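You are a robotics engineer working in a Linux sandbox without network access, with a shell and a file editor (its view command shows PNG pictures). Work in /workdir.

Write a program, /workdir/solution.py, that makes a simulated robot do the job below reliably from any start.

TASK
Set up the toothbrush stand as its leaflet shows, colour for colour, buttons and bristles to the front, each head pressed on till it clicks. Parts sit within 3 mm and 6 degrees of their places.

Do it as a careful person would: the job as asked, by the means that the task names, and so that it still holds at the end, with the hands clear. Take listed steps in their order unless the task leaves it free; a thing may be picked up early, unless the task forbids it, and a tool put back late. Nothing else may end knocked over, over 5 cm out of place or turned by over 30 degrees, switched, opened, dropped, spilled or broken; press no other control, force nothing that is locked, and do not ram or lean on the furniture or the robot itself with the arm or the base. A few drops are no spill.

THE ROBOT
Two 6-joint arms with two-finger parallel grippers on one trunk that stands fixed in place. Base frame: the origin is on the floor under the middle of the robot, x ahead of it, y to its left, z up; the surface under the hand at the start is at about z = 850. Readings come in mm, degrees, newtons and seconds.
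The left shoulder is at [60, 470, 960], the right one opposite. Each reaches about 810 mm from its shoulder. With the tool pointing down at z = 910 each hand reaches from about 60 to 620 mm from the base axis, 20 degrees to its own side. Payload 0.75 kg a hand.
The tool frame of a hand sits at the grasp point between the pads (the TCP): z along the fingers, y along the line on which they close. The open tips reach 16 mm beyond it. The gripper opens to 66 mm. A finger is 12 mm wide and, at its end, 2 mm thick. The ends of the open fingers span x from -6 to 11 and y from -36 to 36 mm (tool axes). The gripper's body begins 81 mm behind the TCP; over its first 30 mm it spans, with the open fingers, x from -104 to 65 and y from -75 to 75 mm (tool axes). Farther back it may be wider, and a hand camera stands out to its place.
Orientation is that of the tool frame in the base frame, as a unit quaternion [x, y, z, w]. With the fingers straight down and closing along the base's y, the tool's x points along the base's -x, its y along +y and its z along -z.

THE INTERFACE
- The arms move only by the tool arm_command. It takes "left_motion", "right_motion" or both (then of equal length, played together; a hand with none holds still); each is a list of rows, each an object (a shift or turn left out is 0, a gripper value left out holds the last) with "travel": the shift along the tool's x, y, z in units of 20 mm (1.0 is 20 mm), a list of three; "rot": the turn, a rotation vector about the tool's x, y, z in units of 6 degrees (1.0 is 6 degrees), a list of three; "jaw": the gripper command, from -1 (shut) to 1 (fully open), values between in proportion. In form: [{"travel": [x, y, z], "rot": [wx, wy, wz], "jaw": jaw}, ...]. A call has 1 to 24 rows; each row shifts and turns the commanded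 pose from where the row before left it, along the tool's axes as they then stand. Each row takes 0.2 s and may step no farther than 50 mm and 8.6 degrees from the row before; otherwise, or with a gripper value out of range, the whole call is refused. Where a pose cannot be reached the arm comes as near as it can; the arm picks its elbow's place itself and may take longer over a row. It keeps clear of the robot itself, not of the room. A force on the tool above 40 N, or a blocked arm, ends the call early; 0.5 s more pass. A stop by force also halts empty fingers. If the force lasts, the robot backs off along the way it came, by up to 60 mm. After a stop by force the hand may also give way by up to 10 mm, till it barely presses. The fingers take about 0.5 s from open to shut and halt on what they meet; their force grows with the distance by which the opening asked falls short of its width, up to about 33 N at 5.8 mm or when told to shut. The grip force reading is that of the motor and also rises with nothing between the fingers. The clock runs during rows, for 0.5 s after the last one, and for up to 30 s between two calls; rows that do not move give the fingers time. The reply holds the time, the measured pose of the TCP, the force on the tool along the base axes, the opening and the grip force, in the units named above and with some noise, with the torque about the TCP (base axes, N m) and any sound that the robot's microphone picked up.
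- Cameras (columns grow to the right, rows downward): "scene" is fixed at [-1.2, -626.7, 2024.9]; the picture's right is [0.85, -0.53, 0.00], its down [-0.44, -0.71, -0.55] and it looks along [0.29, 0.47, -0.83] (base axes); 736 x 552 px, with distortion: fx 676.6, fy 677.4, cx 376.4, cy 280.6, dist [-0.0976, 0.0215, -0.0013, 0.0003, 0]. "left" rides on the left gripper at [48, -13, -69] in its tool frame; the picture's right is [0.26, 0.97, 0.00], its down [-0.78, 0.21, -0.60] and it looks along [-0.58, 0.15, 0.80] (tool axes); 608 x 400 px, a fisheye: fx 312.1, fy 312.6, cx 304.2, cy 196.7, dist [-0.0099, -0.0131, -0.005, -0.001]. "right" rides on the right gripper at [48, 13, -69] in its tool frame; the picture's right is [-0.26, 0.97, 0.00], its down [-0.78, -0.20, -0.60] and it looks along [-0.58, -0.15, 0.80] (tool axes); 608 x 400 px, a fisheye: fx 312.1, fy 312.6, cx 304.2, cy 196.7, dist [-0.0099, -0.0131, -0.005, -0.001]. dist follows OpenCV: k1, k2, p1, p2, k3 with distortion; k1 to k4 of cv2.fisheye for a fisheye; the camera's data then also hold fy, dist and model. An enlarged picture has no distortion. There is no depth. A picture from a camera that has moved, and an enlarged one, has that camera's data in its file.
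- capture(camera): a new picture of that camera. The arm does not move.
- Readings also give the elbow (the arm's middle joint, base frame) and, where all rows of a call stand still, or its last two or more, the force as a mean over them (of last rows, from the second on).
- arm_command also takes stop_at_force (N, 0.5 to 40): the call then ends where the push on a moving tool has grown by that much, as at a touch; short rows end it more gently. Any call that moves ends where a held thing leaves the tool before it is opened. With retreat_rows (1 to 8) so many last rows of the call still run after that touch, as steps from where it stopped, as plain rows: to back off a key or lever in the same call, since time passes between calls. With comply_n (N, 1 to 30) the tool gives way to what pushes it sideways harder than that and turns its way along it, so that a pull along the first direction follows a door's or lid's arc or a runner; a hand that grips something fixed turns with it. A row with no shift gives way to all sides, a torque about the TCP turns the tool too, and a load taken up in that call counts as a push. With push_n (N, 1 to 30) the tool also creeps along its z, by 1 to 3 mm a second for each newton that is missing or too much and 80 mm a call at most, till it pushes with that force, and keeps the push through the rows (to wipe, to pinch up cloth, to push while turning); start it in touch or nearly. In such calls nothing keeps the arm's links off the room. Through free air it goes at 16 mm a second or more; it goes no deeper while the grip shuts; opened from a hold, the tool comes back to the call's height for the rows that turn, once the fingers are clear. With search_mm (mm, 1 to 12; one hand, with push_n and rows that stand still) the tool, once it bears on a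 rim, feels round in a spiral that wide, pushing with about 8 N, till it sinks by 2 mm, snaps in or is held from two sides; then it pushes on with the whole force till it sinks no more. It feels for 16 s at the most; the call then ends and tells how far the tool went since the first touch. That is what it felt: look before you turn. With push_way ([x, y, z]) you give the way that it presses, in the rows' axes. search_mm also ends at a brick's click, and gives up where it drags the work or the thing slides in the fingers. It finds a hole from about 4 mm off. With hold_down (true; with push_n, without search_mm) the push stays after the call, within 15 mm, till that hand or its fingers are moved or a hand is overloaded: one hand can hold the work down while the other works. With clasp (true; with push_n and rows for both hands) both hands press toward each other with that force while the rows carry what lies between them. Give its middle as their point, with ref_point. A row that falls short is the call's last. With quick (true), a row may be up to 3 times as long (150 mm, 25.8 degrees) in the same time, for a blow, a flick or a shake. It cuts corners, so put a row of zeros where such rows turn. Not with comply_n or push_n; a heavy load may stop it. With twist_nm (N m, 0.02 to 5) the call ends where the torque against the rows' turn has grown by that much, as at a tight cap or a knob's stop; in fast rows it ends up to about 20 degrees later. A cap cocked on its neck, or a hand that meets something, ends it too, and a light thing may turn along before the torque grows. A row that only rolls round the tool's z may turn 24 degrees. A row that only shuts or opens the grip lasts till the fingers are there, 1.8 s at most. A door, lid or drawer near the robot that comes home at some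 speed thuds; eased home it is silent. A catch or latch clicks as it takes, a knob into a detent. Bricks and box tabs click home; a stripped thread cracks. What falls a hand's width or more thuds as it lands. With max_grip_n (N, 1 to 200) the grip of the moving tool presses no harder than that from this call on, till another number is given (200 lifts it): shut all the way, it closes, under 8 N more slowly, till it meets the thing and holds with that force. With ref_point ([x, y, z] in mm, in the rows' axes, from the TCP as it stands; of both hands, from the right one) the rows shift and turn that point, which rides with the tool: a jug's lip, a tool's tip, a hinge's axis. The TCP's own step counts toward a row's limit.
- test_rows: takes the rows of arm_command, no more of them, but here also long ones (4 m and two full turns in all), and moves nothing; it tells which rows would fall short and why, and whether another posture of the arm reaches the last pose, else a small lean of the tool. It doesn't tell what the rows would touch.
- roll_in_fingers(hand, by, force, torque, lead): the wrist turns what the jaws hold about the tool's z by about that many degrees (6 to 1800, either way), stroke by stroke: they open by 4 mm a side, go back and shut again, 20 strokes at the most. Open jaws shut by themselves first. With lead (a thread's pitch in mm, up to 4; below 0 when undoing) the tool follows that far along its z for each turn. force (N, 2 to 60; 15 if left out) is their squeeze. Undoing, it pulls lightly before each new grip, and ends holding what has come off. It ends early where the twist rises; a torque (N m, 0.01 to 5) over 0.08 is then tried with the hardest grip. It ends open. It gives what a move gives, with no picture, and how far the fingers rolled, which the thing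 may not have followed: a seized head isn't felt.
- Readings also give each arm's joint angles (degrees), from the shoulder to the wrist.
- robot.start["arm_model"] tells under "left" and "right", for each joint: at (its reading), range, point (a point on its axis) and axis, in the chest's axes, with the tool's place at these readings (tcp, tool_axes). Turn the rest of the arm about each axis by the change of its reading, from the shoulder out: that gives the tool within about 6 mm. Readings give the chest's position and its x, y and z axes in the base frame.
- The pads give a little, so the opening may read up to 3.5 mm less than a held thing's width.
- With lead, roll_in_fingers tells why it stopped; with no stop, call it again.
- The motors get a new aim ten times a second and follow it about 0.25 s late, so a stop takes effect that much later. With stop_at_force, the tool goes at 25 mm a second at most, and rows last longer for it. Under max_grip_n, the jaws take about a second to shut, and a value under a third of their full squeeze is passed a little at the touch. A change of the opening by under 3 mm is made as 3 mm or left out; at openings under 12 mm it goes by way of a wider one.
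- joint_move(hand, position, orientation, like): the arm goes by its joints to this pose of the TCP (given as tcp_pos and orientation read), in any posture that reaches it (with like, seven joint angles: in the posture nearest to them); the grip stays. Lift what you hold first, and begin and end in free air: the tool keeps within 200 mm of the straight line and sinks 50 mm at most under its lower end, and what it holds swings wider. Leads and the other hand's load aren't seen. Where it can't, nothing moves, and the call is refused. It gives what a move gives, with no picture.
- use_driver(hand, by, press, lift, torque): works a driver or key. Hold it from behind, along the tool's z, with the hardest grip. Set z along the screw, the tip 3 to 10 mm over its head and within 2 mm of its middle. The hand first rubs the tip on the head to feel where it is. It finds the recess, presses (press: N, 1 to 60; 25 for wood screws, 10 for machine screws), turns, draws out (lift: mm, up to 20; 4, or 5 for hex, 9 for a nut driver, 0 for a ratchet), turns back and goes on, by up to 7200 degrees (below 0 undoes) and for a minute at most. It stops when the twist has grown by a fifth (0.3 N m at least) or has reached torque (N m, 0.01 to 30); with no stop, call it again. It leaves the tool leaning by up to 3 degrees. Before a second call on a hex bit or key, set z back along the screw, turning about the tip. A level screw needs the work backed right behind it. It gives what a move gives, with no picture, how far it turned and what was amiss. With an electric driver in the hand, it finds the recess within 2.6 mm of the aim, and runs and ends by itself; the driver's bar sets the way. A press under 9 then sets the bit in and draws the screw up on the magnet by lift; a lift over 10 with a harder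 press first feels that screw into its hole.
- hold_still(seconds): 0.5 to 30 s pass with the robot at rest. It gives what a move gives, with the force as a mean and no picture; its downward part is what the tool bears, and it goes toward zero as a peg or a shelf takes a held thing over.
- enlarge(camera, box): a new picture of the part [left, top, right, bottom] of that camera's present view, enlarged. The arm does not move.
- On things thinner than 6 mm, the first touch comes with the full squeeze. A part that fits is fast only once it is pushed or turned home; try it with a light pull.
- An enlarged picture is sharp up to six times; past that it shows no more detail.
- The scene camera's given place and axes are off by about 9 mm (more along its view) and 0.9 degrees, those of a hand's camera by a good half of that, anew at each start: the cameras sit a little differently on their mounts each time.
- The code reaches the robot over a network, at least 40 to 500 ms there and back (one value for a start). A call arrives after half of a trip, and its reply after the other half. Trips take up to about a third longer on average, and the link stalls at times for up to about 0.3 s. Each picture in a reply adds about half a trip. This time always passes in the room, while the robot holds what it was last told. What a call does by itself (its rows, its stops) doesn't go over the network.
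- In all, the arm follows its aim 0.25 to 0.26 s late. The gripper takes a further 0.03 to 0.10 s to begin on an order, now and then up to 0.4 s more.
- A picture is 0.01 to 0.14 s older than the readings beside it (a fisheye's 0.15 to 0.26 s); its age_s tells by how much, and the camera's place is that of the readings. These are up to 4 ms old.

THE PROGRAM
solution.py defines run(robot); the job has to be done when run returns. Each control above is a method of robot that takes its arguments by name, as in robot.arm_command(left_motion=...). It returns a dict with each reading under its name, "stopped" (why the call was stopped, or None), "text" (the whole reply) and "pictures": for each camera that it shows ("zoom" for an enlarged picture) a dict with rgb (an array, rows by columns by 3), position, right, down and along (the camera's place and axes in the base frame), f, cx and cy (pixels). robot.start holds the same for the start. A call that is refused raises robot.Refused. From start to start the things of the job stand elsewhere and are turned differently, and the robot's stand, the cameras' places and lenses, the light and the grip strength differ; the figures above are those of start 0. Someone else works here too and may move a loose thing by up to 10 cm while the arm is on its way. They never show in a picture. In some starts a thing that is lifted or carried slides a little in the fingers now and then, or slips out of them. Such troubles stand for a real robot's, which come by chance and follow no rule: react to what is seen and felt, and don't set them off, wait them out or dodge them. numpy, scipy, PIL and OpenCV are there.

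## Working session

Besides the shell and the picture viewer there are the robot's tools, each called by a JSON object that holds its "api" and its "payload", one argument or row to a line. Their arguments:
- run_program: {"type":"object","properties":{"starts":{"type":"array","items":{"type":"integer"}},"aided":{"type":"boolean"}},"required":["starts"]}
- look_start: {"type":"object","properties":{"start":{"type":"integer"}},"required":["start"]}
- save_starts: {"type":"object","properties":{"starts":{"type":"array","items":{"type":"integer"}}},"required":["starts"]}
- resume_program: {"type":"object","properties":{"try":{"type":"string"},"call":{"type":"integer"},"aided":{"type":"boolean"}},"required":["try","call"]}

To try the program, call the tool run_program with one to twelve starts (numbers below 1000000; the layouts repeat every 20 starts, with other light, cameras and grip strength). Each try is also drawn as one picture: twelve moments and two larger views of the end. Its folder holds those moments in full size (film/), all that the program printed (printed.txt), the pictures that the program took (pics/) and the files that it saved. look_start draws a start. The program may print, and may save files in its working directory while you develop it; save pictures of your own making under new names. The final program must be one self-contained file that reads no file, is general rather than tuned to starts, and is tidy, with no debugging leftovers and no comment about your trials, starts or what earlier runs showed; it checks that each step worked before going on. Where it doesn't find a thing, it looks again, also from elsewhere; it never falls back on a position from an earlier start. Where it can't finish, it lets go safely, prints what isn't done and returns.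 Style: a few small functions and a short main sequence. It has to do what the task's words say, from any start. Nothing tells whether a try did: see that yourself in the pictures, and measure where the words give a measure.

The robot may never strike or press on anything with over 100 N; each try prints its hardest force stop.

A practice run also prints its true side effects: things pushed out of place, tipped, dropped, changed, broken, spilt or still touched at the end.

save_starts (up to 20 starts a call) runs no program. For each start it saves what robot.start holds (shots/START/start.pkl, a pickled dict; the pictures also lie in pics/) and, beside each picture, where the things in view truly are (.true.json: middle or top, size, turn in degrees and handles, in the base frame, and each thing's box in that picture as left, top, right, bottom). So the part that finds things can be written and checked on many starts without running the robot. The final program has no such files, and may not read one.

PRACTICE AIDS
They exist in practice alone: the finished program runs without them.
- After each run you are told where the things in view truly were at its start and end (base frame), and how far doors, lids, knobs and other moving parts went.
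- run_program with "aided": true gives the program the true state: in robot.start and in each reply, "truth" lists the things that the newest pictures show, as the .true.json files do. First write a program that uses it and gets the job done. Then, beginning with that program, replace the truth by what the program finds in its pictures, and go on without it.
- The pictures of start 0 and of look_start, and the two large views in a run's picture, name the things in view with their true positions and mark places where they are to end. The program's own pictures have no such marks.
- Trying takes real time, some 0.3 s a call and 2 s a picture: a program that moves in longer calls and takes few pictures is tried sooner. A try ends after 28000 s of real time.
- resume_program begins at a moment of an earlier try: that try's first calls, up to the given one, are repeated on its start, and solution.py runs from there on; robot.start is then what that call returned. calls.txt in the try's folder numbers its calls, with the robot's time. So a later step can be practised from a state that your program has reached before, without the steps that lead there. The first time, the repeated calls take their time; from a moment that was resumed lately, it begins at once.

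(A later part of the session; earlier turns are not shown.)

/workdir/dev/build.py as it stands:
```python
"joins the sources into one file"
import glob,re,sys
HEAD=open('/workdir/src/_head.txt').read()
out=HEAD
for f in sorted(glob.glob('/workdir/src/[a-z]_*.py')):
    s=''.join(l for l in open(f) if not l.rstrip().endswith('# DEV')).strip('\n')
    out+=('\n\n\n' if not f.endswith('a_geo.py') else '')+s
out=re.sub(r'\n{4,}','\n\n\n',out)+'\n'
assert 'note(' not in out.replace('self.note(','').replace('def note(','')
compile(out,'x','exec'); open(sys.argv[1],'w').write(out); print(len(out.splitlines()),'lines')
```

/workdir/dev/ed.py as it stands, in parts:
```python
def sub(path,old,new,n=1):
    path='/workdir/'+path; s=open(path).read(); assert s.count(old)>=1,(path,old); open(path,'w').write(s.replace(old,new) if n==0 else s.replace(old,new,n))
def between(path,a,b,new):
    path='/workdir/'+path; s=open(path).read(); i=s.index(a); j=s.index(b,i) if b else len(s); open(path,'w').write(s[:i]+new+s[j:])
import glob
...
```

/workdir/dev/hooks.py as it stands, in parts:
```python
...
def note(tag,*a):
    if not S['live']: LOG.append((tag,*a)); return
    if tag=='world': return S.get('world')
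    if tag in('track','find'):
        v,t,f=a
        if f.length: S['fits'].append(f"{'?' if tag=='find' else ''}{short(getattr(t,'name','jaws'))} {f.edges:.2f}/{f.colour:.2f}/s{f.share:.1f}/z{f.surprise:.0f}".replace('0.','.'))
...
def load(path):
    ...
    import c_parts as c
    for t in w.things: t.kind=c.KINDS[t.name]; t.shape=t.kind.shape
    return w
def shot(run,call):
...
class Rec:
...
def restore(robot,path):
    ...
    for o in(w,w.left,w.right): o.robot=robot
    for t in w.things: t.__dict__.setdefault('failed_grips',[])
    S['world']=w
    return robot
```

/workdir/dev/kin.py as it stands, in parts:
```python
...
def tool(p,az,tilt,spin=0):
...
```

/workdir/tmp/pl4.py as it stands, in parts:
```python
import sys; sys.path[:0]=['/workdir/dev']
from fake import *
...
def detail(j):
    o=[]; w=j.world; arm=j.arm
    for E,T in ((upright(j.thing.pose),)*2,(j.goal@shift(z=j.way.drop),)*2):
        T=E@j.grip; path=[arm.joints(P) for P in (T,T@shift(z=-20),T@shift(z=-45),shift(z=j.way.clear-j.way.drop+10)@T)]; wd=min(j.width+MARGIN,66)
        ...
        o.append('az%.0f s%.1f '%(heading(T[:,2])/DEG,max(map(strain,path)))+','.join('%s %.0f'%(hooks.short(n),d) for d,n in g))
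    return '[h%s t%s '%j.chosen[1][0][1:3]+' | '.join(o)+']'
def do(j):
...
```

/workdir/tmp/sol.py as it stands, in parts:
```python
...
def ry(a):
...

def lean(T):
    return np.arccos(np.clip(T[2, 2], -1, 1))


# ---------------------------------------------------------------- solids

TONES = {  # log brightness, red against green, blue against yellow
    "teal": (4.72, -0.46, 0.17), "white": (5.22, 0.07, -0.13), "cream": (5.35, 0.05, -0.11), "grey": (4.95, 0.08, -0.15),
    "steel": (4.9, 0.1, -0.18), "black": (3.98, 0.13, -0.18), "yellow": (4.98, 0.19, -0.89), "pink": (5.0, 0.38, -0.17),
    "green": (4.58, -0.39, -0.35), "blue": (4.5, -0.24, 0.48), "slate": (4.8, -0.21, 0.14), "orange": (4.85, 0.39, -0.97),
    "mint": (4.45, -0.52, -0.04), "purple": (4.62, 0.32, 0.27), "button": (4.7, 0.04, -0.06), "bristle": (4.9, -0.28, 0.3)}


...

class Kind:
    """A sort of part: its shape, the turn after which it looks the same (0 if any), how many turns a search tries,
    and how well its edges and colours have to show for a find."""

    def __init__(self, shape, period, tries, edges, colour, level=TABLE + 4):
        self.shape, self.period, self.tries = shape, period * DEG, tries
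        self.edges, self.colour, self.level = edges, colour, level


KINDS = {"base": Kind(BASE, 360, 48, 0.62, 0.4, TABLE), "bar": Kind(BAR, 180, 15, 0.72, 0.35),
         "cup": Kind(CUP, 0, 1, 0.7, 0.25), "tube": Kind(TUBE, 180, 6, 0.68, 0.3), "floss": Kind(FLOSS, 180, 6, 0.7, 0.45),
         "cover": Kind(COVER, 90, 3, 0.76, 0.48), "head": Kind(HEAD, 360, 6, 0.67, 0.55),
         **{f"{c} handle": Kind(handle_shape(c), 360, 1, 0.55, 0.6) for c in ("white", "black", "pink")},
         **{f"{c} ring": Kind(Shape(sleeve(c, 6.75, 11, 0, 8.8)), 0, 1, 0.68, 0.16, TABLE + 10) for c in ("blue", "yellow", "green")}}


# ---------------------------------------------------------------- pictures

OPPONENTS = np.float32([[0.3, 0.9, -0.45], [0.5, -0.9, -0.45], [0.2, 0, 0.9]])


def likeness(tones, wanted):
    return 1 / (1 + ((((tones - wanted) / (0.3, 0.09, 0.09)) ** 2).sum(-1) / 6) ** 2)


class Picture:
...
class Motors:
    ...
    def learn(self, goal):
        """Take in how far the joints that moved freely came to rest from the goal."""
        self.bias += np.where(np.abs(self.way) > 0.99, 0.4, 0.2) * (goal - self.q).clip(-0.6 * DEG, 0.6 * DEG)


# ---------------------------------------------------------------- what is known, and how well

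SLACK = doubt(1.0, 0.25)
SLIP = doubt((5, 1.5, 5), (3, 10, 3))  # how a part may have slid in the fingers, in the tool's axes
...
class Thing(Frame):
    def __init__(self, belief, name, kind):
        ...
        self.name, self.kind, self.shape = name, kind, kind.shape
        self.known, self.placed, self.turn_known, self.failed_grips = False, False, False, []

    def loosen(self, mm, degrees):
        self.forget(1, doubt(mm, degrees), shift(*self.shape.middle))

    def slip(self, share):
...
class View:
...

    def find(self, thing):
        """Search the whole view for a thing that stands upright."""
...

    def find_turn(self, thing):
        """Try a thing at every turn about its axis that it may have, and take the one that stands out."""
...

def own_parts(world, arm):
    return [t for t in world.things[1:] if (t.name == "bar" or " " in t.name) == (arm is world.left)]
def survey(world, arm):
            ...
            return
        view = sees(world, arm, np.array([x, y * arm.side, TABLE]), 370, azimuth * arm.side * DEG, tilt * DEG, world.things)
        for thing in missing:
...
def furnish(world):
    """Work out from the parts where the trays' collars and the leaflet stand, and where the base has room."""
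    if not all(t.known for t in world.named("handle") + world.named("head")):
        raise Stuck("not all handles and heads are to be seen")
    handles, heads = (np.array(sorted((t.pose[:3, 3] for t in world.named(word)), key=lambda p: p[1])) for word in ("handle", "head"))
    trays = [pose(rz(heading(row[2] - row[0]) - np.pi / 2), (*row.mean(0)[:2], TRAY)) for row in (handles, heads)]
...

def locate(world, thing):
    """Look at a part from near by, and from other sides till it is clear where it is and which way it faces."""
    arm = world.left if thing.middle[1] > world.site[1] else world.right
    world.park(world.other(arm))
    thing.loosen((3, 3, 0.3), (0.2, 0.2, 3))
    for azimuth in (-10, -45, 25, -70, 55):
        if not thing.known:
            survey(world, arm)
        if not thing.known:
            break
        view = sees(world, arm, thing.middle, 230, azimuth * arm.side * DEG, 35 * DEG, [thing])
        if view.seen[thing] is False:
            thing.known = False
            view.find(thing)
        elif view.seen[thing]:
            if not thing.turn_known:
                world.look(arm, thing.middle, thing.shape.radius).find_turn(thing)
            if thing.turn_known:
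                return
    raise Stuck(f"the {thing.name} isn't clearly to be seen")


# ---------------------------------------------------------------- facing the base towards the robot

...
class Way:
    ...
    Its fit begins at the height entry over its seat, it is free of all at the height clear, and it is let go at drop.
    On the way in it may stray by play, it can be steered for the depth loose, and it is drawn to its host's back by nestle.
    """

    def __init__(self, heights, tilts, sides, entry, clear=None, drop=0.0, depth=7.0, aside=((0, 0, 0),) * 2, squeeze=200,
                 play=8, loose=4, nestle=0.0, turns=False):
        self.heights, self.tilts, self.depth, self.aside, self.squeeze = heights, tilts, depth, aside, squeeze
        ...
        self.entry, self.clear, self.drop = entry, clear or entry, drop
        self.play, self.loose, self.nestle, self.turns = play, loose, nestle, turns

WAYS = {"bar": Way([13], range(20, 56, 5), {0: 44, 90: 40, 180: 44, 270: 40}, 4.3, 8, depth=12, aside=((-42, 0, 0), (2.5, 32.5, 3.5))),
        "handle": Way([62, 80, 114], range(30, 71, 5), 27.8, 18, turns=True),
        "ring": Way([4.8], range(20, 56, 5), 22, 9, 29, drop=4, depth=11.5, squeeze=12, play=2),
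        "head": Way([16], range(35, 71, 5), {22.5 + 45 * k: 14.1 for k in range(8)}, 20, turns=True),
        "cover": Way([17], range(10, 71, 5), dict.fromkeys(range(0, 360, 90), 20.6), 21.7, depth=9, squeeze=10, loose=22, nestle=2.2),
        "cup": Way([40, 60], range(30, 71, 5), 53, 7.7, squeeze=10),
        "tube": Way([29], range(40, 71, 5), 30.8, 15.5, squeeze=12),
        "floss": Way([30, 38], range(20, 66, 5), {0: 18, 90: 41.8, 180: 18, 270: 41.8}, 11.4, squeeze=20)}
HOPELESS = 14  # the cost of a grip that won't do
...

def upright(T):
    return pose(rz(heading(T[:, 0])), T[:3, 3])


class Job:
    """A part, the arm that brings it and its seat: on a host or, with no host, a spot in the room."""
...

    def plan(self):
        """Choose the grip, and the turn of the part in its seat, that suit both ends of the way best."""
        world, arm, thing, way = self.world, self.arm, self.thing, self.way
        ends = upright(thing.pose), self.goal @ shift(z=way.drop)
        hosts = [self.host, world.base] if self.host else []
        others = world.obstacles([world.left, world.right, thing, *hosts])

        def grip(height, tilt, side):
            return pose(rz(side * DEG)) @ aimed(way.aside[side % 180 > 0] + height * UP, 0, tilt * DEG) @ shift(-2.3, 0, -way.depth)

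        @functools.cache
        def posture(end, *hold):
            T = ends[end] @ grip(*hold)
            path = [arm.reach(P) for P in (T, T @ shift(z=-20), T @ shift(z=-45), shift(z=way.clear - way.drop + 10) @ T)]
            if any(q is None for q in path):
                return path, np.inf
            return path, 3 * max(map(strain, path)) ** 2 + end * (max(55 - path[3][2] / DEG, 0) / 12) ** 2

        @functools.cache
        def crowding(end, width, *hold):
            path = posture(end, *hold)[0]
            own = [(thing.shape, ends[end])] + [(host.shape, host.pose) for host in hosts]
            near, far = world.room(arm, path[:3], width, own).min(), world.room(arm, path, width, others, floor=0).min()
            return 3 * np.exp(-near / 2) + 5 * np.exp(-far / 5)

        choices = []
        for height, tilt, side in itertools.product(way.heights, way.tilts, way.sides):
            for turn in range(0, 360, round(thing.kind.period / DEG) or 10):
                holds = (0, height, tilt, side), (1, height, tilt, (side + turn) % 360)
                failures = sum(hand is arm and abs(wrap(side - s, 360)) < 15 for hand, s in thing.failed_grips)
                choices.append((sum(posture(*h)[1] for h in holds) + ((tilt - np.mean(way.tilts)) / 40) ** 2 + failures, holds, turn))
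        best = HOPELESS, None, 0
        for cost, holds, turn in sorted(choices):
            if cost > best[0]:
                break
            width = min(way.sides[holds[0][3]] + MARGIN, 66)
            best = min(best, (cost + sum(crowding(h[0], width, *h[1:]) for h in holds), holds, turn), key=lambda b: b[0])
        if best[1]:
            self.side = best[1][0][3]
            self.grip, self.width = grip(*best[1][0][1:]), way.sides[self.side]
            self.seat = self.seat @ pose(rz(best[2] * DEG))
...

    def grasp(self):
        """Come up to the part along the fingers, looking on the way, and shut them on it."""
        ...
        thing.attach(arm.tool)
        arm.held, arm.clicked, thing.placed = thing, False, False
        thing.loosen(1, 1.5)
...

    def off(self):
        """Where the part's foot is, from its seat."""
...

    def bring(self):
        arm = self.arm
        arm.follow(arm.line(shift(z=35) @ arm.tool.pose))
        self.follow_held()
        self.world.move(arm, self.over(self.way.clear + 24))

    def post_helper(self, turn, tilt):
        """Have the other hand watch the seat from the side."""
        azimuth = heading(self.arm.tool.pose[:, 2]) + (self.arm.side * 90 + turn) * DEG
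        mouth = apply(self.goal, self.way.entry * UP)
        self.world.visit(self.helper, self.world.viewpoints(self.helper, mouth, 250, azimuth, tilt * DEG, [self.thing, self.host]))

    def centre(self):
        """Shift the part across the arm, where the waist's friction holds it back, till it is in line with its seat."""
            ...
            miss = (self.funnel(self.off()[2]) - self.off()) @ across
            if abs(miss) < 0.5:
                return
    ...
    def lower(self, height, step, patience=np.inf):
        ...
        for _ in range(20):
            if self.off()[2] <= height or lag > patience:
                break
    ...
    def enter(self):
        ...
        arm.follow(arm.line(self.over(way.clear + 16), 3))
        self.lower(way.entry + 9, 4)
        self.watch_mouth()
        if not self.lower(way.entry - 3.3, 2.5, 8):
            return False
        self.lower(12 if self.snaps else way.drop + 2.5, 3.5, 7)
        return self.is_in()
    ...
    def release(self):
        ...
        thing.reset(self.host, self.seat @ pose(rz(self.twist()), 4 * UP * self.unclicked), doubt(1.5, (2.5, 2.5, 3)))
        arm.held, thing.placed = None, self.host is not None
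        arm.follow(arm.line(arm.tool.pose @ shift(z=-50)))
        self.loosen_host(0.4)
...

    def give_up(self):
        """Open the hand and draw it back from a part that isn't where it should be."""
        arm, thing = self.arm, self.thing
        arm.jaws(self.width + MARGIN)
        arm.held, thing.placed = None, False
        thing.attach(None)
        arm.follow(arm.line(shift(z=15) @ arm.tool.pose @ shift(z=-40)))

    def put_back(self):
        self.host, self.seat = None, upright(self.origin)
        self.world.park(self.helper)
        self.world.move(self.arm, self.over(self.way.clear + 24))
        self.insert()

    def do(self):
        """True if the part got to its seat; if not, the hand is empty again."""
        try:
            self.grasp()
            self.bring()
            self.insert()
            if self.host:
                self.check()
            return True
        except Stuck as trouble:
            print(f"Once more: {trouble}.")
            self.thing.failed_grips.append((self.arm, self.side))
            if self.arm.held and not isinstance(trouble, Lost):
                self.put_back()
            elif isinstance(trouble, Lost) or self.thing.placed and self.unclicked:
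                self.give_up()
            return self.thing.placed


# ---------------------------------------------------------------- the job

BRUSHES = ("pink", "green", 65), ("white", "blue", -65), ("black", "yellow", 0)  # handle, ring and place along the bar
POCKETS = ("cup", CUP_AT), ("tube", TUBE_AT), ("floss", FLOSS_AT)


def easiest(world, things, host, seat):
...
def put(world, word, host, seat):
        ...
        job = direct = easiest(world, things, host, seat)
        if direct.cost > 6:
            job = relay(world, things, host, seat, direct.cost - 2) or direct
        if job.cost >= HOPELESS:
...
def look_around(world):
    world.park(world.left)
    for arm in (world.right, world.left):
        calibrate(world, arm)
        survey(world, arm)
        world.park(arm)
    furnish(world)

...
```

```bash
cd /workdir; cat > tmp/e46.py <<'EOF'
import sys; sys.path[:0]=['/workdir/dev']
from ed import *
sub(E,'''clip(-0.6 * DEG, 0.6 * DEG)''','''clip(-0.6 * DEG, 0.6 * DEG)

    def hang_free(self):
        """The arm touches nothing, so no joint trails its aim by more than its friction."""
        lead = self.aim + self.sag(self.q) - self.bias - self.q
        self.bias += lead - lead.clip(-FRICTION, FRICTION)''')
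sub(A,'''def lean(T):
    return np.arccos(np.clip(T[2, 2], -1, 1))
''','''def lean(T):
    return np.arccos(np.clip(T[2, 2], -1, 1))


def lies(T):
    return lean(T) > 50 * DEG


def settled(T):
    """The pose set quite upright, unless it lies on its side."""
    return T if lies(T) else pose(rz(heading(T[:, 0])), T[:3, 3])
''')
between(C,'class Kind:',None,'''class Kind:
    """A sort of part: its shape, the turn after which it looks the same (0 if any), how many turns a search tries,
    how well its edges and colours have to show for a find, and at which turns about its axis it may lie."""

    def __init__(self, shape, period, tries, edges, colour, rolls=(), level=TABLE + 4):
        self.shape, self.period, self.tries = shape, period * DEG, tries
        self.edges, self.colour, self.rolls, self.level = edges, colour, rolls, level

    def rests(self, fallen):
        """The ways in which it may stand or, after a fall, lie, with its middle over the origin."""
        turns = [rz(self.period * k / self.tries - np.pi / 2) for k in range(self.tries)]
        if not fallen:
            return [pose(R, self.level * UP) for R in turns]
        ways = np.linspace(0, 2 * np.pi, 4 * int(self.shape.radius / 8 + 4), endpoint=False)
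        turns += [rz(way) @ ry(np.pi / 2) @ rz(roll * DEG) for way in ways for roll in self.rolls]
        body = self.shape.solids[0]
        return [pose(R, (*-(R @ body.middle)[:2], TABLE + 4 - (body.points @ R[2]).min())) for R in turns]


KINDS = {"base": Kind(BASE, 360, 48, 0.62, 0.4, level=TABLE), "bar": Kind(BAR, 180, 15, 0.72, 0.35),
         "cup": Kind(CUP, 0, 1, 0.7, 0.25, [0]), "tube": Kind(TUBE, 180, 6, 0.68, 0.3, [90]), "floss": Kind(FLOSS, 180, 6, 0.7, 0.45),
         "cover": Kind(COVER, 90, 3, 0.76, 0.48), "head": Kind(HEAD, 360, 6, 0.67, 0.55, [22.5, 157.5, 202.5, 270, 337.5]),
         **{f"{c} handle": Kind(handle_shape(c), 360, 1, 0.55, 0.6, [0]) for c in ("white", "black", "pink")},
         **{f"{c} ring": Kind(Shape(sleeve(c, 6.75, 11, 0, 8.8)), 0, 1, 0.68, 0.16, level=TABLE + 10) for c in ("blue", "yellow", "green")}}
''')
sub(F,'''        self.known, self.placed, self.turn_known, self.failed_grips = False, False, False, []

    def loosen(self, mm, degrees):
        self.forget(1, doubt(mm, degrees), shift(*self.shape.middle))
''','''        self.known = self.turn_known = self.placed = self.fallen = False
        self.failed_grips = []

    def loosen(self, mm, degrees):
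        """Add doubt along and about the room's axes."""
        self.forget(1, doubt(mm, degrees), pose(self.pose[:3, :3].T, self.shape.middle))
''')
between(F,'    def find(self, thing):','    def find_turn(','''    def find_held(self, thing):
        """Find a thing that has slid far down between the fingers."""
        def merit(local):
            thing.local = local
            fit, _ = self.fit(thing)
            note("hangs", offset(start, local)[2], fit.edges, fit.colour)  # DEV
            return fit.edges + fit.colour

        thing.slip(1)
        start = thing.local  # DEV
        thing.local = max([thing.local @ shift(z=-drop) for drop in range(0, 60, 8)], key=merit)
        self.track(thing)

    def find(self, thing):
        """Search the whole view for a thing."""
        kind, shape = thing.kind, thing.shape
        step = np.clip(np.ptp(shape.solids[0].points, axis=0)[:2].min() / 7, 3, 7)
        spots = np.mgrid[ROOM[0, 0]:ROOM[1, 0]:step, ROOM[0, 1]:ROOM[1, 1]:step, :1].reshape(3, -1).T
        spots = spots[norm(spots[:, :2] - self.pose[:2, 3]) < 330]
        bodies = [(t.shape.solids[0], inv(t.pose)) for t in self.things if t.known and t is not thing]

        def vacant(points):
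            return np.min([np.full(len(points), 9.0)] + [body.distance(apply(T, points)) for body, T in bodies], 0) > 4

        def try_at(T):
            thing.reset(None, T, np.zeros(6))
            thing.loosen((step, step, 0.3 if shape is BASE else 2.5), 4 if lies(T) else (0.2, 0.2, 10 * bool(kind.period)))
            return self.fit(thing)

        spots, best = spots[vacant(spots + (0, 0, kind.level + 4))], None
        scan, marks = (edge_sightings, shape.points) if shape is BASE else (sightings, [shape.middle] + [(0, 0, 0)] * thing.fallen)
        for T in likeliest(scan(shape, kind.rests(thing.fallen), spots, self.picture, self.pose), marks, 4 + 4 * thing.fallen):
            fit, _ = try_at(T)
            note("find", self, thing, fit)  # DEV
            likely = fit.share > 0.55 and fit.edges > kind.edges and fit.colour > kind.colour
            if likely and vacant(apply(self.pose @ fit.T, [8 * UP]))[0] and (not best or fit.edges + fit.colour > best[0]):
                best = fit.edges + fit.colour, T
        if best:
            fit, J = try_at(best[1])
            thing.loosen((300, 300, 0), (0, 0, 90 * bool(kind.period or lies(best[1]))))
            thing.belief.absorb(fit, J)
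            thing.known, thing.turn_known = True, kind.period < 6 and shape is not TUBE or shape is BASE
        return bool(best)

''')
between(H,'def own_parts(','        view = sees(world, arm, np.array([x, y * arm.side','''def survey(world, arm, things):
    """Search an arm's side of the table till the things are found."""
    for x, y, azimuth, tilt in ((440, 250, -10, 10), (420, 360, 10, 10), (350, 220, -20, 0), (520, 270, -50, 0), (380, 70, -30, 0),
                                (520, 350, 20, 10), (330, 340, 20, 10), (430, 470, 0, 0), (500, 150, -30, 20), (400, 280, 45, 25)):
        missing = [t for t in things if not t.known]
        if not missing:
            return
        world.park(world.other(arm))
''')
between(H,'def locate(',None,'''def locate(world, thing):
    """Look at a part from near by, and from other sides till it is clear where it is and which way it faces."""
    thing.loosen((3, 3, 0.3), (0.2, 0.2, 3))
    for azimuth in (-10, -45, 25, -70, 55):
        arm = world.left if thing.middle[1] > world.site[1] else world.right
        world.park(world.other(arm))
        view = sees(world, arm, thing.middle, 230, azimuth * arm.side * DEG, 35 * DEG, [thing])
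        if view.seen[thing]:
            if not thing.turn_known and not lies(thing.pose):
                world.look(arm, thing.middle, thing.shape.radius).find_turn(thing)
            if thing.turn_known or lies(thing.pose):
                return
        elif view.seen[thing] is False or thing.fallen:
            thing.known = False
            view.find(thing)
            note("view", view)  # DEV
            for hand in (arm, world.other(arm)):
                survey(world, hand, [thing])
            note("MOVED", thing.name, thing.known, thing.pose[:3, 3], thing.pose[:3, 2])  # DEV
            if not thing.known:
                break
    raise Stuck(f"the {thing.name} isn't clearly to be seen")
''')
sub(K,'''    world.park(world.left)
    for arm in (world.right, world.left):
        calibrate(world, arm)
        survey(world, arm)
        world.park(arm)
''','''    on_the_left = [thing for thing in world.things if thing.name.endswith(("bar", "handle", "ring"))]
    for arm, things in ((world.right, [t for t in world.things if t not in on_the_left]), (world.left, on_the_left)):
        world.park(world.other(arm))
        calibrate(world, arm)
        survey(world, arm, things)
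    for arm in (world.left, world.right):
        survey(world, arm, world.things)
''')
sub(H,'''    if not all(t.known for t in world.named("handle") + world.named("head")):
        raise Stuck("not all handles and heads are to be seen")
''','''    if not all(thing.known for thing in world.things):
        raise Stuck("not all parts are to be seen")
''')
sub(K,'''        if direct.cost > 6:
            job = relay(world, things, host, seat, direct.cost - 2) or direct''','''        if direct.cost > 6:
            job = relay(world, things, host, seat, direct.cost - 2) or direct''')
# handling
sub(J,'''    On the way in it may stray by play, it can be steered for the depth loose, and it is drawn to its host's back by nestle.
''','''    On the way in it may stray by play, it can be steered for the depth loose, and it is drawn to its host's back by nestle.
    Once in, it is urged on till it stays behind the aim by patience. Fingers nearer than least have lost it.
''')
sub(J,'play=8, loose=4, nestle=0.0, turns=False):','play=8, loose=4, nestle=0.0, patience=13, least=14, turns=False):')
sub(J,'self.play, self.loose, self.nestle, self.turns = play, loose, nestle, turns','self.play, self.loose, self.nestle, self.patience, self.least, self.turns = play, loose, nestle, patience, least, turns')
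sub(J,'27.8, 18, turns=True','27.8, 18, least=2, turns=True')
sub(J,'squeeze=12, play=2)','squeeze=12, play=2, patience=7)')
sub(J,'for k in range(8)}, 20, turns=True','for k in range(8)}, 20, patience=10, least=3, turns=True')
sub(J,'loose=22, nestle=2.2)','loose=22, nestle=2.2,\n                     patience=8)')
sub(J,'30.8, 15.5, squeeze=12)','30.8, 15.5, squeeze=12, least=3)')
sub(J,'11.4, squeeze=20)','11.4, squeeze=20, least=10)')
sub(J,'way.drop + 2.5, 3.5, 7)','way.drop + 2.5, 3.5, way.patience)')
sub(J,'''def upright(T):
    return pose(rz(heading(T[:, 0])), T[:3, 3])


''','')
sub(J,'upright(','settled(',0)
between(J,'    def plan(self):','    def grasp(','''    def plan(self):
        """Choose the grip, and the turn of the part in its seat, that suit both ends of the way best.

        A part that has fallen may be taken with the very fingertips; if it lies, it has to be stood up first.
        """
        world, arm, thing, way = self.world, self.arm, self.thing, self.way
        if self.host and lies(thing.pose):
            return HOPELESS
        ends = settled(thing.pose), self.goal @ shift(z=way.drop)
        hosts = [self.host, world.base] if self.host else []
        others = world.obstacles([world.left, world.right, thing, *hosts])

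        def grip(height, tilt, depth, side):
            return pose(rz(side * DEG)) @ aimed(way.aside[side % 180 > 0] + height * UP, 0, tilt * DEG) @ shift(-2.3, 0, -depth)

        @functools.cache
        def posture(end, *hold):
            T = ends[end] @ grip(*hold)
            path = [arm.reach(P) for P in (T, T @ shift(z=-20), T @ shift(z=-45), shift(z=way.clear - way.drop + 10) @ T)]
            if any(q is None for q in path) or abs(T[2, 1]) > 0.4:
                return path, np.inf
            return path, 3 * max(map(strain, path)) ** 2 + end * (max(55 - path[3][2] / DEG, 0) / 12) ** 2 + 10 * abs(T[2, 1])

        @functools.cache
        def crowding(end, width, *hold):
            path, floor = posture(end, *hold)[0], min(TRAY, apply(ends[end], thing.shape.points)[:, 2].min())
            own = [(thing.shape, ends[end])] + [(host.shape, host.pose) for host in hosts]
            near, far = world.room(arm, path[:3], width, own, floor=floor).min(), world.room(arm, path, width, others, floor=0).min()
            return 3 * np.exp(-near / 2) + 5 * np.exp(-far / 5)

        choices, depths = [], [way.depth] + [way.depth + 3, 14.5] * thing.fallen
        for height, tilt, depth, side in itertools.product(way.heights, way.tilts, depths, way.sides):
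            failures = sum(hand is arm and abs(wrap(side - s, 360)) < 15 for hand, s in thing.failed_grips)
            oddness = ((tilt - np.mean(way.tilts)) / 40) ** 2 + (depth - way.depth) / 3 + failures
            for turn in range(0, 360, round(thing.kind.period / DEG) or 10):
                holds = (0, height, tilt, depth, side), (1, height, tilt, depth, (side + turn) % 360)
                choices.append((sum(posture(*h)[1] for h in holds) + oddness, holds, turn))
        best = HOPELESS, None, 0
        for cost, holds, turn in sorted(choices):
            if cost > best[0]:
                break
            width = min(way.sides[holds[0][-1]] + MARGIN, 66)
            best = min(best, (cost + sum(crowding(h[0], width, *h[1:]) for h in holds), holds, turn), key=lambda b: b[0])
        self.chosen = best  # DEV
        if best[1]:
            self.side = best[1][0][-1]
            self.grip, self.width = grip(*best[1][0][1:]), way.sides[self.side]
            self.seat = self.seat @ pose(rz(best[2] * DEG))
        return best[0]

''')
between(J,'''        arm.held, arm.clicked, thing.placed''','    def off(','''        arm.held, arm.clicked, thing.placed, self.opening = thing, False, False, arm.width
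        thing.loosen(1, 1.5)

    def feel_held(self):
        """True if the fingers have closed further on the part."""
        if self.arm.width < self.way.least:
            raise Lost(f"the {self.thing.name} has slipped out")
        return self.arm.width < self.opening - 2.5

    def follow_held(self):
        """See how the part sits in the fingers."""
        if self.feel_held():
            self.world.view(self.arm).find_held(self.thing)
            self.opening = self.arm.width
        self.thing.slip(0.15)
        self.world.look(self.arm)

''')
between(J,'    def bring(self):','    def post_helper(','''    def bring(self):
        """Take the part over its seat; if it slips on the way, see how it hangs then and go on."""
        self.follow_held()
        note("held", offset(inv(self.grip), self.thing.local) / doubt(1, 1))  # DEV
        try:
            self.world.move(self.arm, self.over(self.way.clear + 24))
        except Stuck:
            if not self.feel_held():
                raise
        if self.feel_held():
            self.bring()

''')
sub(J,'if abs(miss) < 0.5:','if abs(miss) < 0.7:')
sub(J,'if self.off()[2] <= height or lag > patience:','if self.feel_held() or self.off()[2] <= height or lag > patience:')
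sub(J,'''        self.lower(way.entry + 9, 4)
''','''        self.lower(way.entry + 9, 4)
        arm.hang_free()
''')
sub(J,'''        arm.held, thing.placed = None, self.host is not None
''','''        arm.held, thing.placed, thing.fallen = None, self.host is not None, False
''')
between(J,'    def give_up(self):',None,'''    def give_up(self):
        """Open the hand and draw it back from a part that isn't where it should be."""
        arm, thing = self.arm, self.thing
        if arm.held:
            below = self.goal if norm(self.off()[:2]) < 10 else shift(*thing.pose[:2, 3], TRAY)
            thing.reset(None, below, doubt(2, 2))
            thing.turn_known = thing.turn_known and not self.way.turns
        thing.attach(None)
        thing.fallen = thing.fallen or thing.placed or arm.held is thing
        arm.held, thing.placed = None, False
        arm.jaws(self.width + MARGIN)
        arm.follow(arm.line(shift(z=15) @ arm.tool.pose @ shift(z=-40)))

    def do(self):
        """True if the part got to its seat; if not, the hand is empty again."""
        note("plan", self.thing.name, self.arm.hand, round(self.cost, 1), self.chosen[1:])  # DEV
        try:
            self.grasp()
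            self.arm.follow(self.arm.line(shift(z=35) @ self.arm.tool.pose))
            note("lifted", self)  # DEV
            self.bring()
            self.insert()
            if self.host:
                self.check()
            note("mark", self.world, self.thing.name)  # DEV
            return True
        except Stuck as trouble:
            print(f"Once more: {trouble}.")
            note("LOST", trouble)  # DEV
            self.thing.failed_grips.append((self.arm, self.side))
            if self.arm.held and not isinstance(trouble, Lost):
                self.host, self.seat = None, settled(self.origin)
                self.world.park(self.helper)
                self.bring()
                self.insert()
            elif isinstance(trouble, Lost) or self.thing.placed and self.unclicked:
                self.give_up()
            return self.thing.placed
''')
sub('dev/hooks.py',"    for t in w.things: t.__dict__.setdefault('failed_grips',[])\n","")
sub('dev/hooks.py',"t.shape=t.kind.shape\n","t.shape=t.kind.shape; t.__dict__.setdefault('failed_grips',[]); t.__dict__.setdefault('fallen',False)\n")
sub('dev/hooks.py',"    if tag=='world': return S.get('world')\n","    if tag=='world': return S.get('world')\n    if tag=='lifted': return S.get('lifted',lambda j:None)(a[0])\n")
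EOF
python tmp/e46.py && python dev/build.py tmp/sol.py; export OMP_NUM_THREADS=1 OPENBLAS_NUM_THREADS=1; sed -i "s/\[h%s t%s '%j.chosen\[1\]\[0\]\[1:3\]/[h%s t%s '%j.chosen[1][0][1:3]/" tmp/pl4.py; python tmp/pl4.py "(3,7,11)" 9; grep MARK runs/045_start68/log.txt runs/045_start76/log.txt runs/045_start79/log.txt | cut -d: -f2 | cut -d' ' -f1,3 | xargs; grep -E "^\[(44[0-9]|45[01])\]" runs/045_start68/log.txt | cut -c1-70;  grep -E "^\[(39[0-4])\]" runs/045_start76/log.txt | cut -c1-70
```

```text
1871 lines
3 bL1.3 pL0.2 wL0.3 bL1.2 gL1.6 yL0.6 bL0.6 hR2.2 hR2.3 hR2.6 cR0.5 cR0.6 cR0.4 cR0.3 tR4.2 fR0.5 19s
7 bL1.6 pL0.2 wL0.3 bL1.0 gL2.3 yL0.7 bL0.6 hR2.2 hR2.9 hR2.2 cR6.9 cR0.7 cR0.8 cR0.5 tR2.8 fR0.7 31s
11 bL1.8 bL2.1 pL0.2 wL0.2 bL0.7 gL0.6 yL0.6 bL0.6 hL2.4 hR0.7 hR2.3 hR0.5 hR2.3 cR4.4 cR0.8 cR1.6 cR0.2 cR0.4 tR0.8 fR0.9 28s
[29] surveyed [230] faced [280] bar [334] pink [385] white [447] black [31] surveyed [220] faced [280] bar [333] pink [388] white [29] surveyed [327] faced [440] bar [497] pink [563] white [631] black
[440] view 111 r blacH .94/.75/s.1/z1 pinkH .86/.84/s.4/z1
[440] rel [ 0.6 -0.3  1.  -0.1 -0.4 -1.1]
[440] turn black handle 0.0 18.0 -5.0
[440] turn black handle 0.0 5.0 1.0
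[441] lower [  0.3  -0.7 -18.1]
[442]   go [396.  34. 991.] miss [-0. -0.  0.] dq [-0.03  0.1  -0.16  
[444]   go [ 367.   34. 1032.] miss [-1.2  0.  -2.6] dq [-0.11 -0.2   
[445] view 112 l base .95/.50/s.0/z1 bar .97/.72/s.2/z1 whitH .80/.87/
[446] view 113 l bar 1.00/.50/s.0/z0 blacH .91/.86/s.7/z1 pinkH .93/.6
[447] view 114 r whitH .80/.83/s.3/z1 blacH .89/.89/s.4/z1 pinkH .86/.
[447] rel [ 0.7  0.2  0.4  0.  -0.1 -0.8]
[447] END black handle True False [ 0.7  0.2  0.4  0.  -0.1 -0.8]
[447] TRUE black handle at [  0.5  28.  104. ] yaw -2 tilt 0 | est [  
[447] MARK black handle cpu 60
[448]   go [ 260. -486. 1189.] miss [-1.8  2.4 -0.1] dq [ 0.6  -0.49  
[450]   go [424. 332. 981.] miss [ 2.6 -1.6 -0.1] dq [ 0.02  0.57 -0.6
[451] view 115 l blueR .98/.60/s1.0/z0 yellR .92/.28/s1.0/z1 greeR .94
[451] plan green ring left 1.2 (((0, 4.8, 40, 10), (1, 4.8, 40, 70)), 
[390]   go [ 256. -492. 1188.] miss [-1.   0.5  1.2] dq [ 0.34 -0.33 -
[392]   go [ 304.  263. 1057.] miss [ 0.1 -0.4  1.3] dq [-0.4   0.18 -
[393] view 106 l whitH .90/.92/s.7/z1 blacH .84/.79/s.8/z1 blueR .94/.
[394] view 107 l blacH .83/.79/s.8/z3 blueR .52/.53/s.4/z2 greeR .94/.
[394] turn black handle 340.0 17.0 3.0
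[394] plan black handle left 0.7 (((0, 114, 30, 90), (1, 114, 30, 90))
```

```bash
cd /workdir; python - <<'EOF'
import sys; sys.path[:0]=['/workdir/dev']
from ed import *
sub(J,'''            thing.turn_known = thing.turn_known and not self.way.turns
        thing.attach(None)
''','''            thing.turn_known = thing.turn_known and not self.way.turns
        elif thing.placed:
            thing.loosen(3, 15)
        thing.attach(None)
''')
EOF
cat > dev/drops.py <<'EOF'
"practice only: lets parts fall on purpose, to try the recovery"
import os,hooks
from k_main import *
def arm_for(robot,plans,spare):
    "starts whose left hand begins near one of the spare x values get no drops"
    if any(abs(robot.start['left_tcp_pos'][0]-x)<0.35 and abs(robot.start['left_tcp_pos'][1]-y)<0.35 for x,y in spare): return
    for k in range(99):
        try: os.mkdir(f'/workdir/tmp/tickets/{k}'); break
        except FileExistsError: pass
    todo=list(plans[k%len(plans)]); rng=np.random.default_rng(k); print('drops',todo)
    def lifted(job):
        word=next((w for w in todo if w in job.thing.name),None)
        if not word or job.host is None: return
        todo.remove(word); arm=job.arm; a=rng.uniform(0,2*np.pi); p=arm.tool.pose[:3,3]
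        tip=shift(*p)@pose(rot(np.array([np.cos(a),np.sin(a),0])*18*DEG))@shift(*-p)
        aside=(-45,0) if 'handle' in job.thing.name else (0,0)
        note('DROP',job.thing.name)
        arm.follow(arm.line(shift(*aside,30)@tip@arm.tool.pose)); arm.jaws(66)
        arm.follow(arm.line(shift(z=50)@arm.tool.pose)); arm.jaws(0); arm.send([{}]*5)
    hooks.S['lifted']=lifted
EOF
rm -rf tmp/tickets; mkdir tmp/tickets; python - <<'EOF'
import pickle
for s in (68,76,67):
    f=open(f'/workdir/runs/045_start{s}/log.pkl','rb'); 
    for _ in range(8):
        n,kw,r=pickle.load(f)
        print(s,n,list(kw),r['left_tcp_pos'],r['right_tcp_pos']); break
EOF
```

```text
68 arm_command ['left_motion'] [259.0, 489.5, 1192.0] [282.5, -54.6, 1066.1]
76 arm_command ['left_motion'] [259.5, 490.2, 1191.7] [282.7, -55.9, 1065.4]
67 arm_command ['left_motion'] [259.8, 488.1, 1191.1] [271.9, -97.2, 1113.4]
```

```bash
cd /workdir; sed -i "s/left_tcp_pos/right_tcp_pos/g; s/<0.35/<0.6/g; s/whose left hand/whose right hand/" dev/drops.py; cat > solution.py <<'EOF'
import os; os.environ['OMP_NUM_THREADS']=os.environ['OPENBLAS_NUM_THREADS']='1'
import sys; sys.path[:0]=['/workdir/dev','/workdir/src']
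import hooks,traceback,k_main,drops
def run(robot):
    drops.arm_for(robot,[['pink','ring'],['black','head'],['head','tube'],['bar','ring','cup'],['ring','cover'],['white','floss']],[(282.5,-54.6),(282.7,-55.9),(271.9,-97.2)])
    try: k_main.run(hooks.Rec(robot))
    except Exception as e:
        note('FAIL',traceback.format_exc()); print('FAIL',repr(e))
EOF
python -c "import solution"
```

```text
(no output)
```

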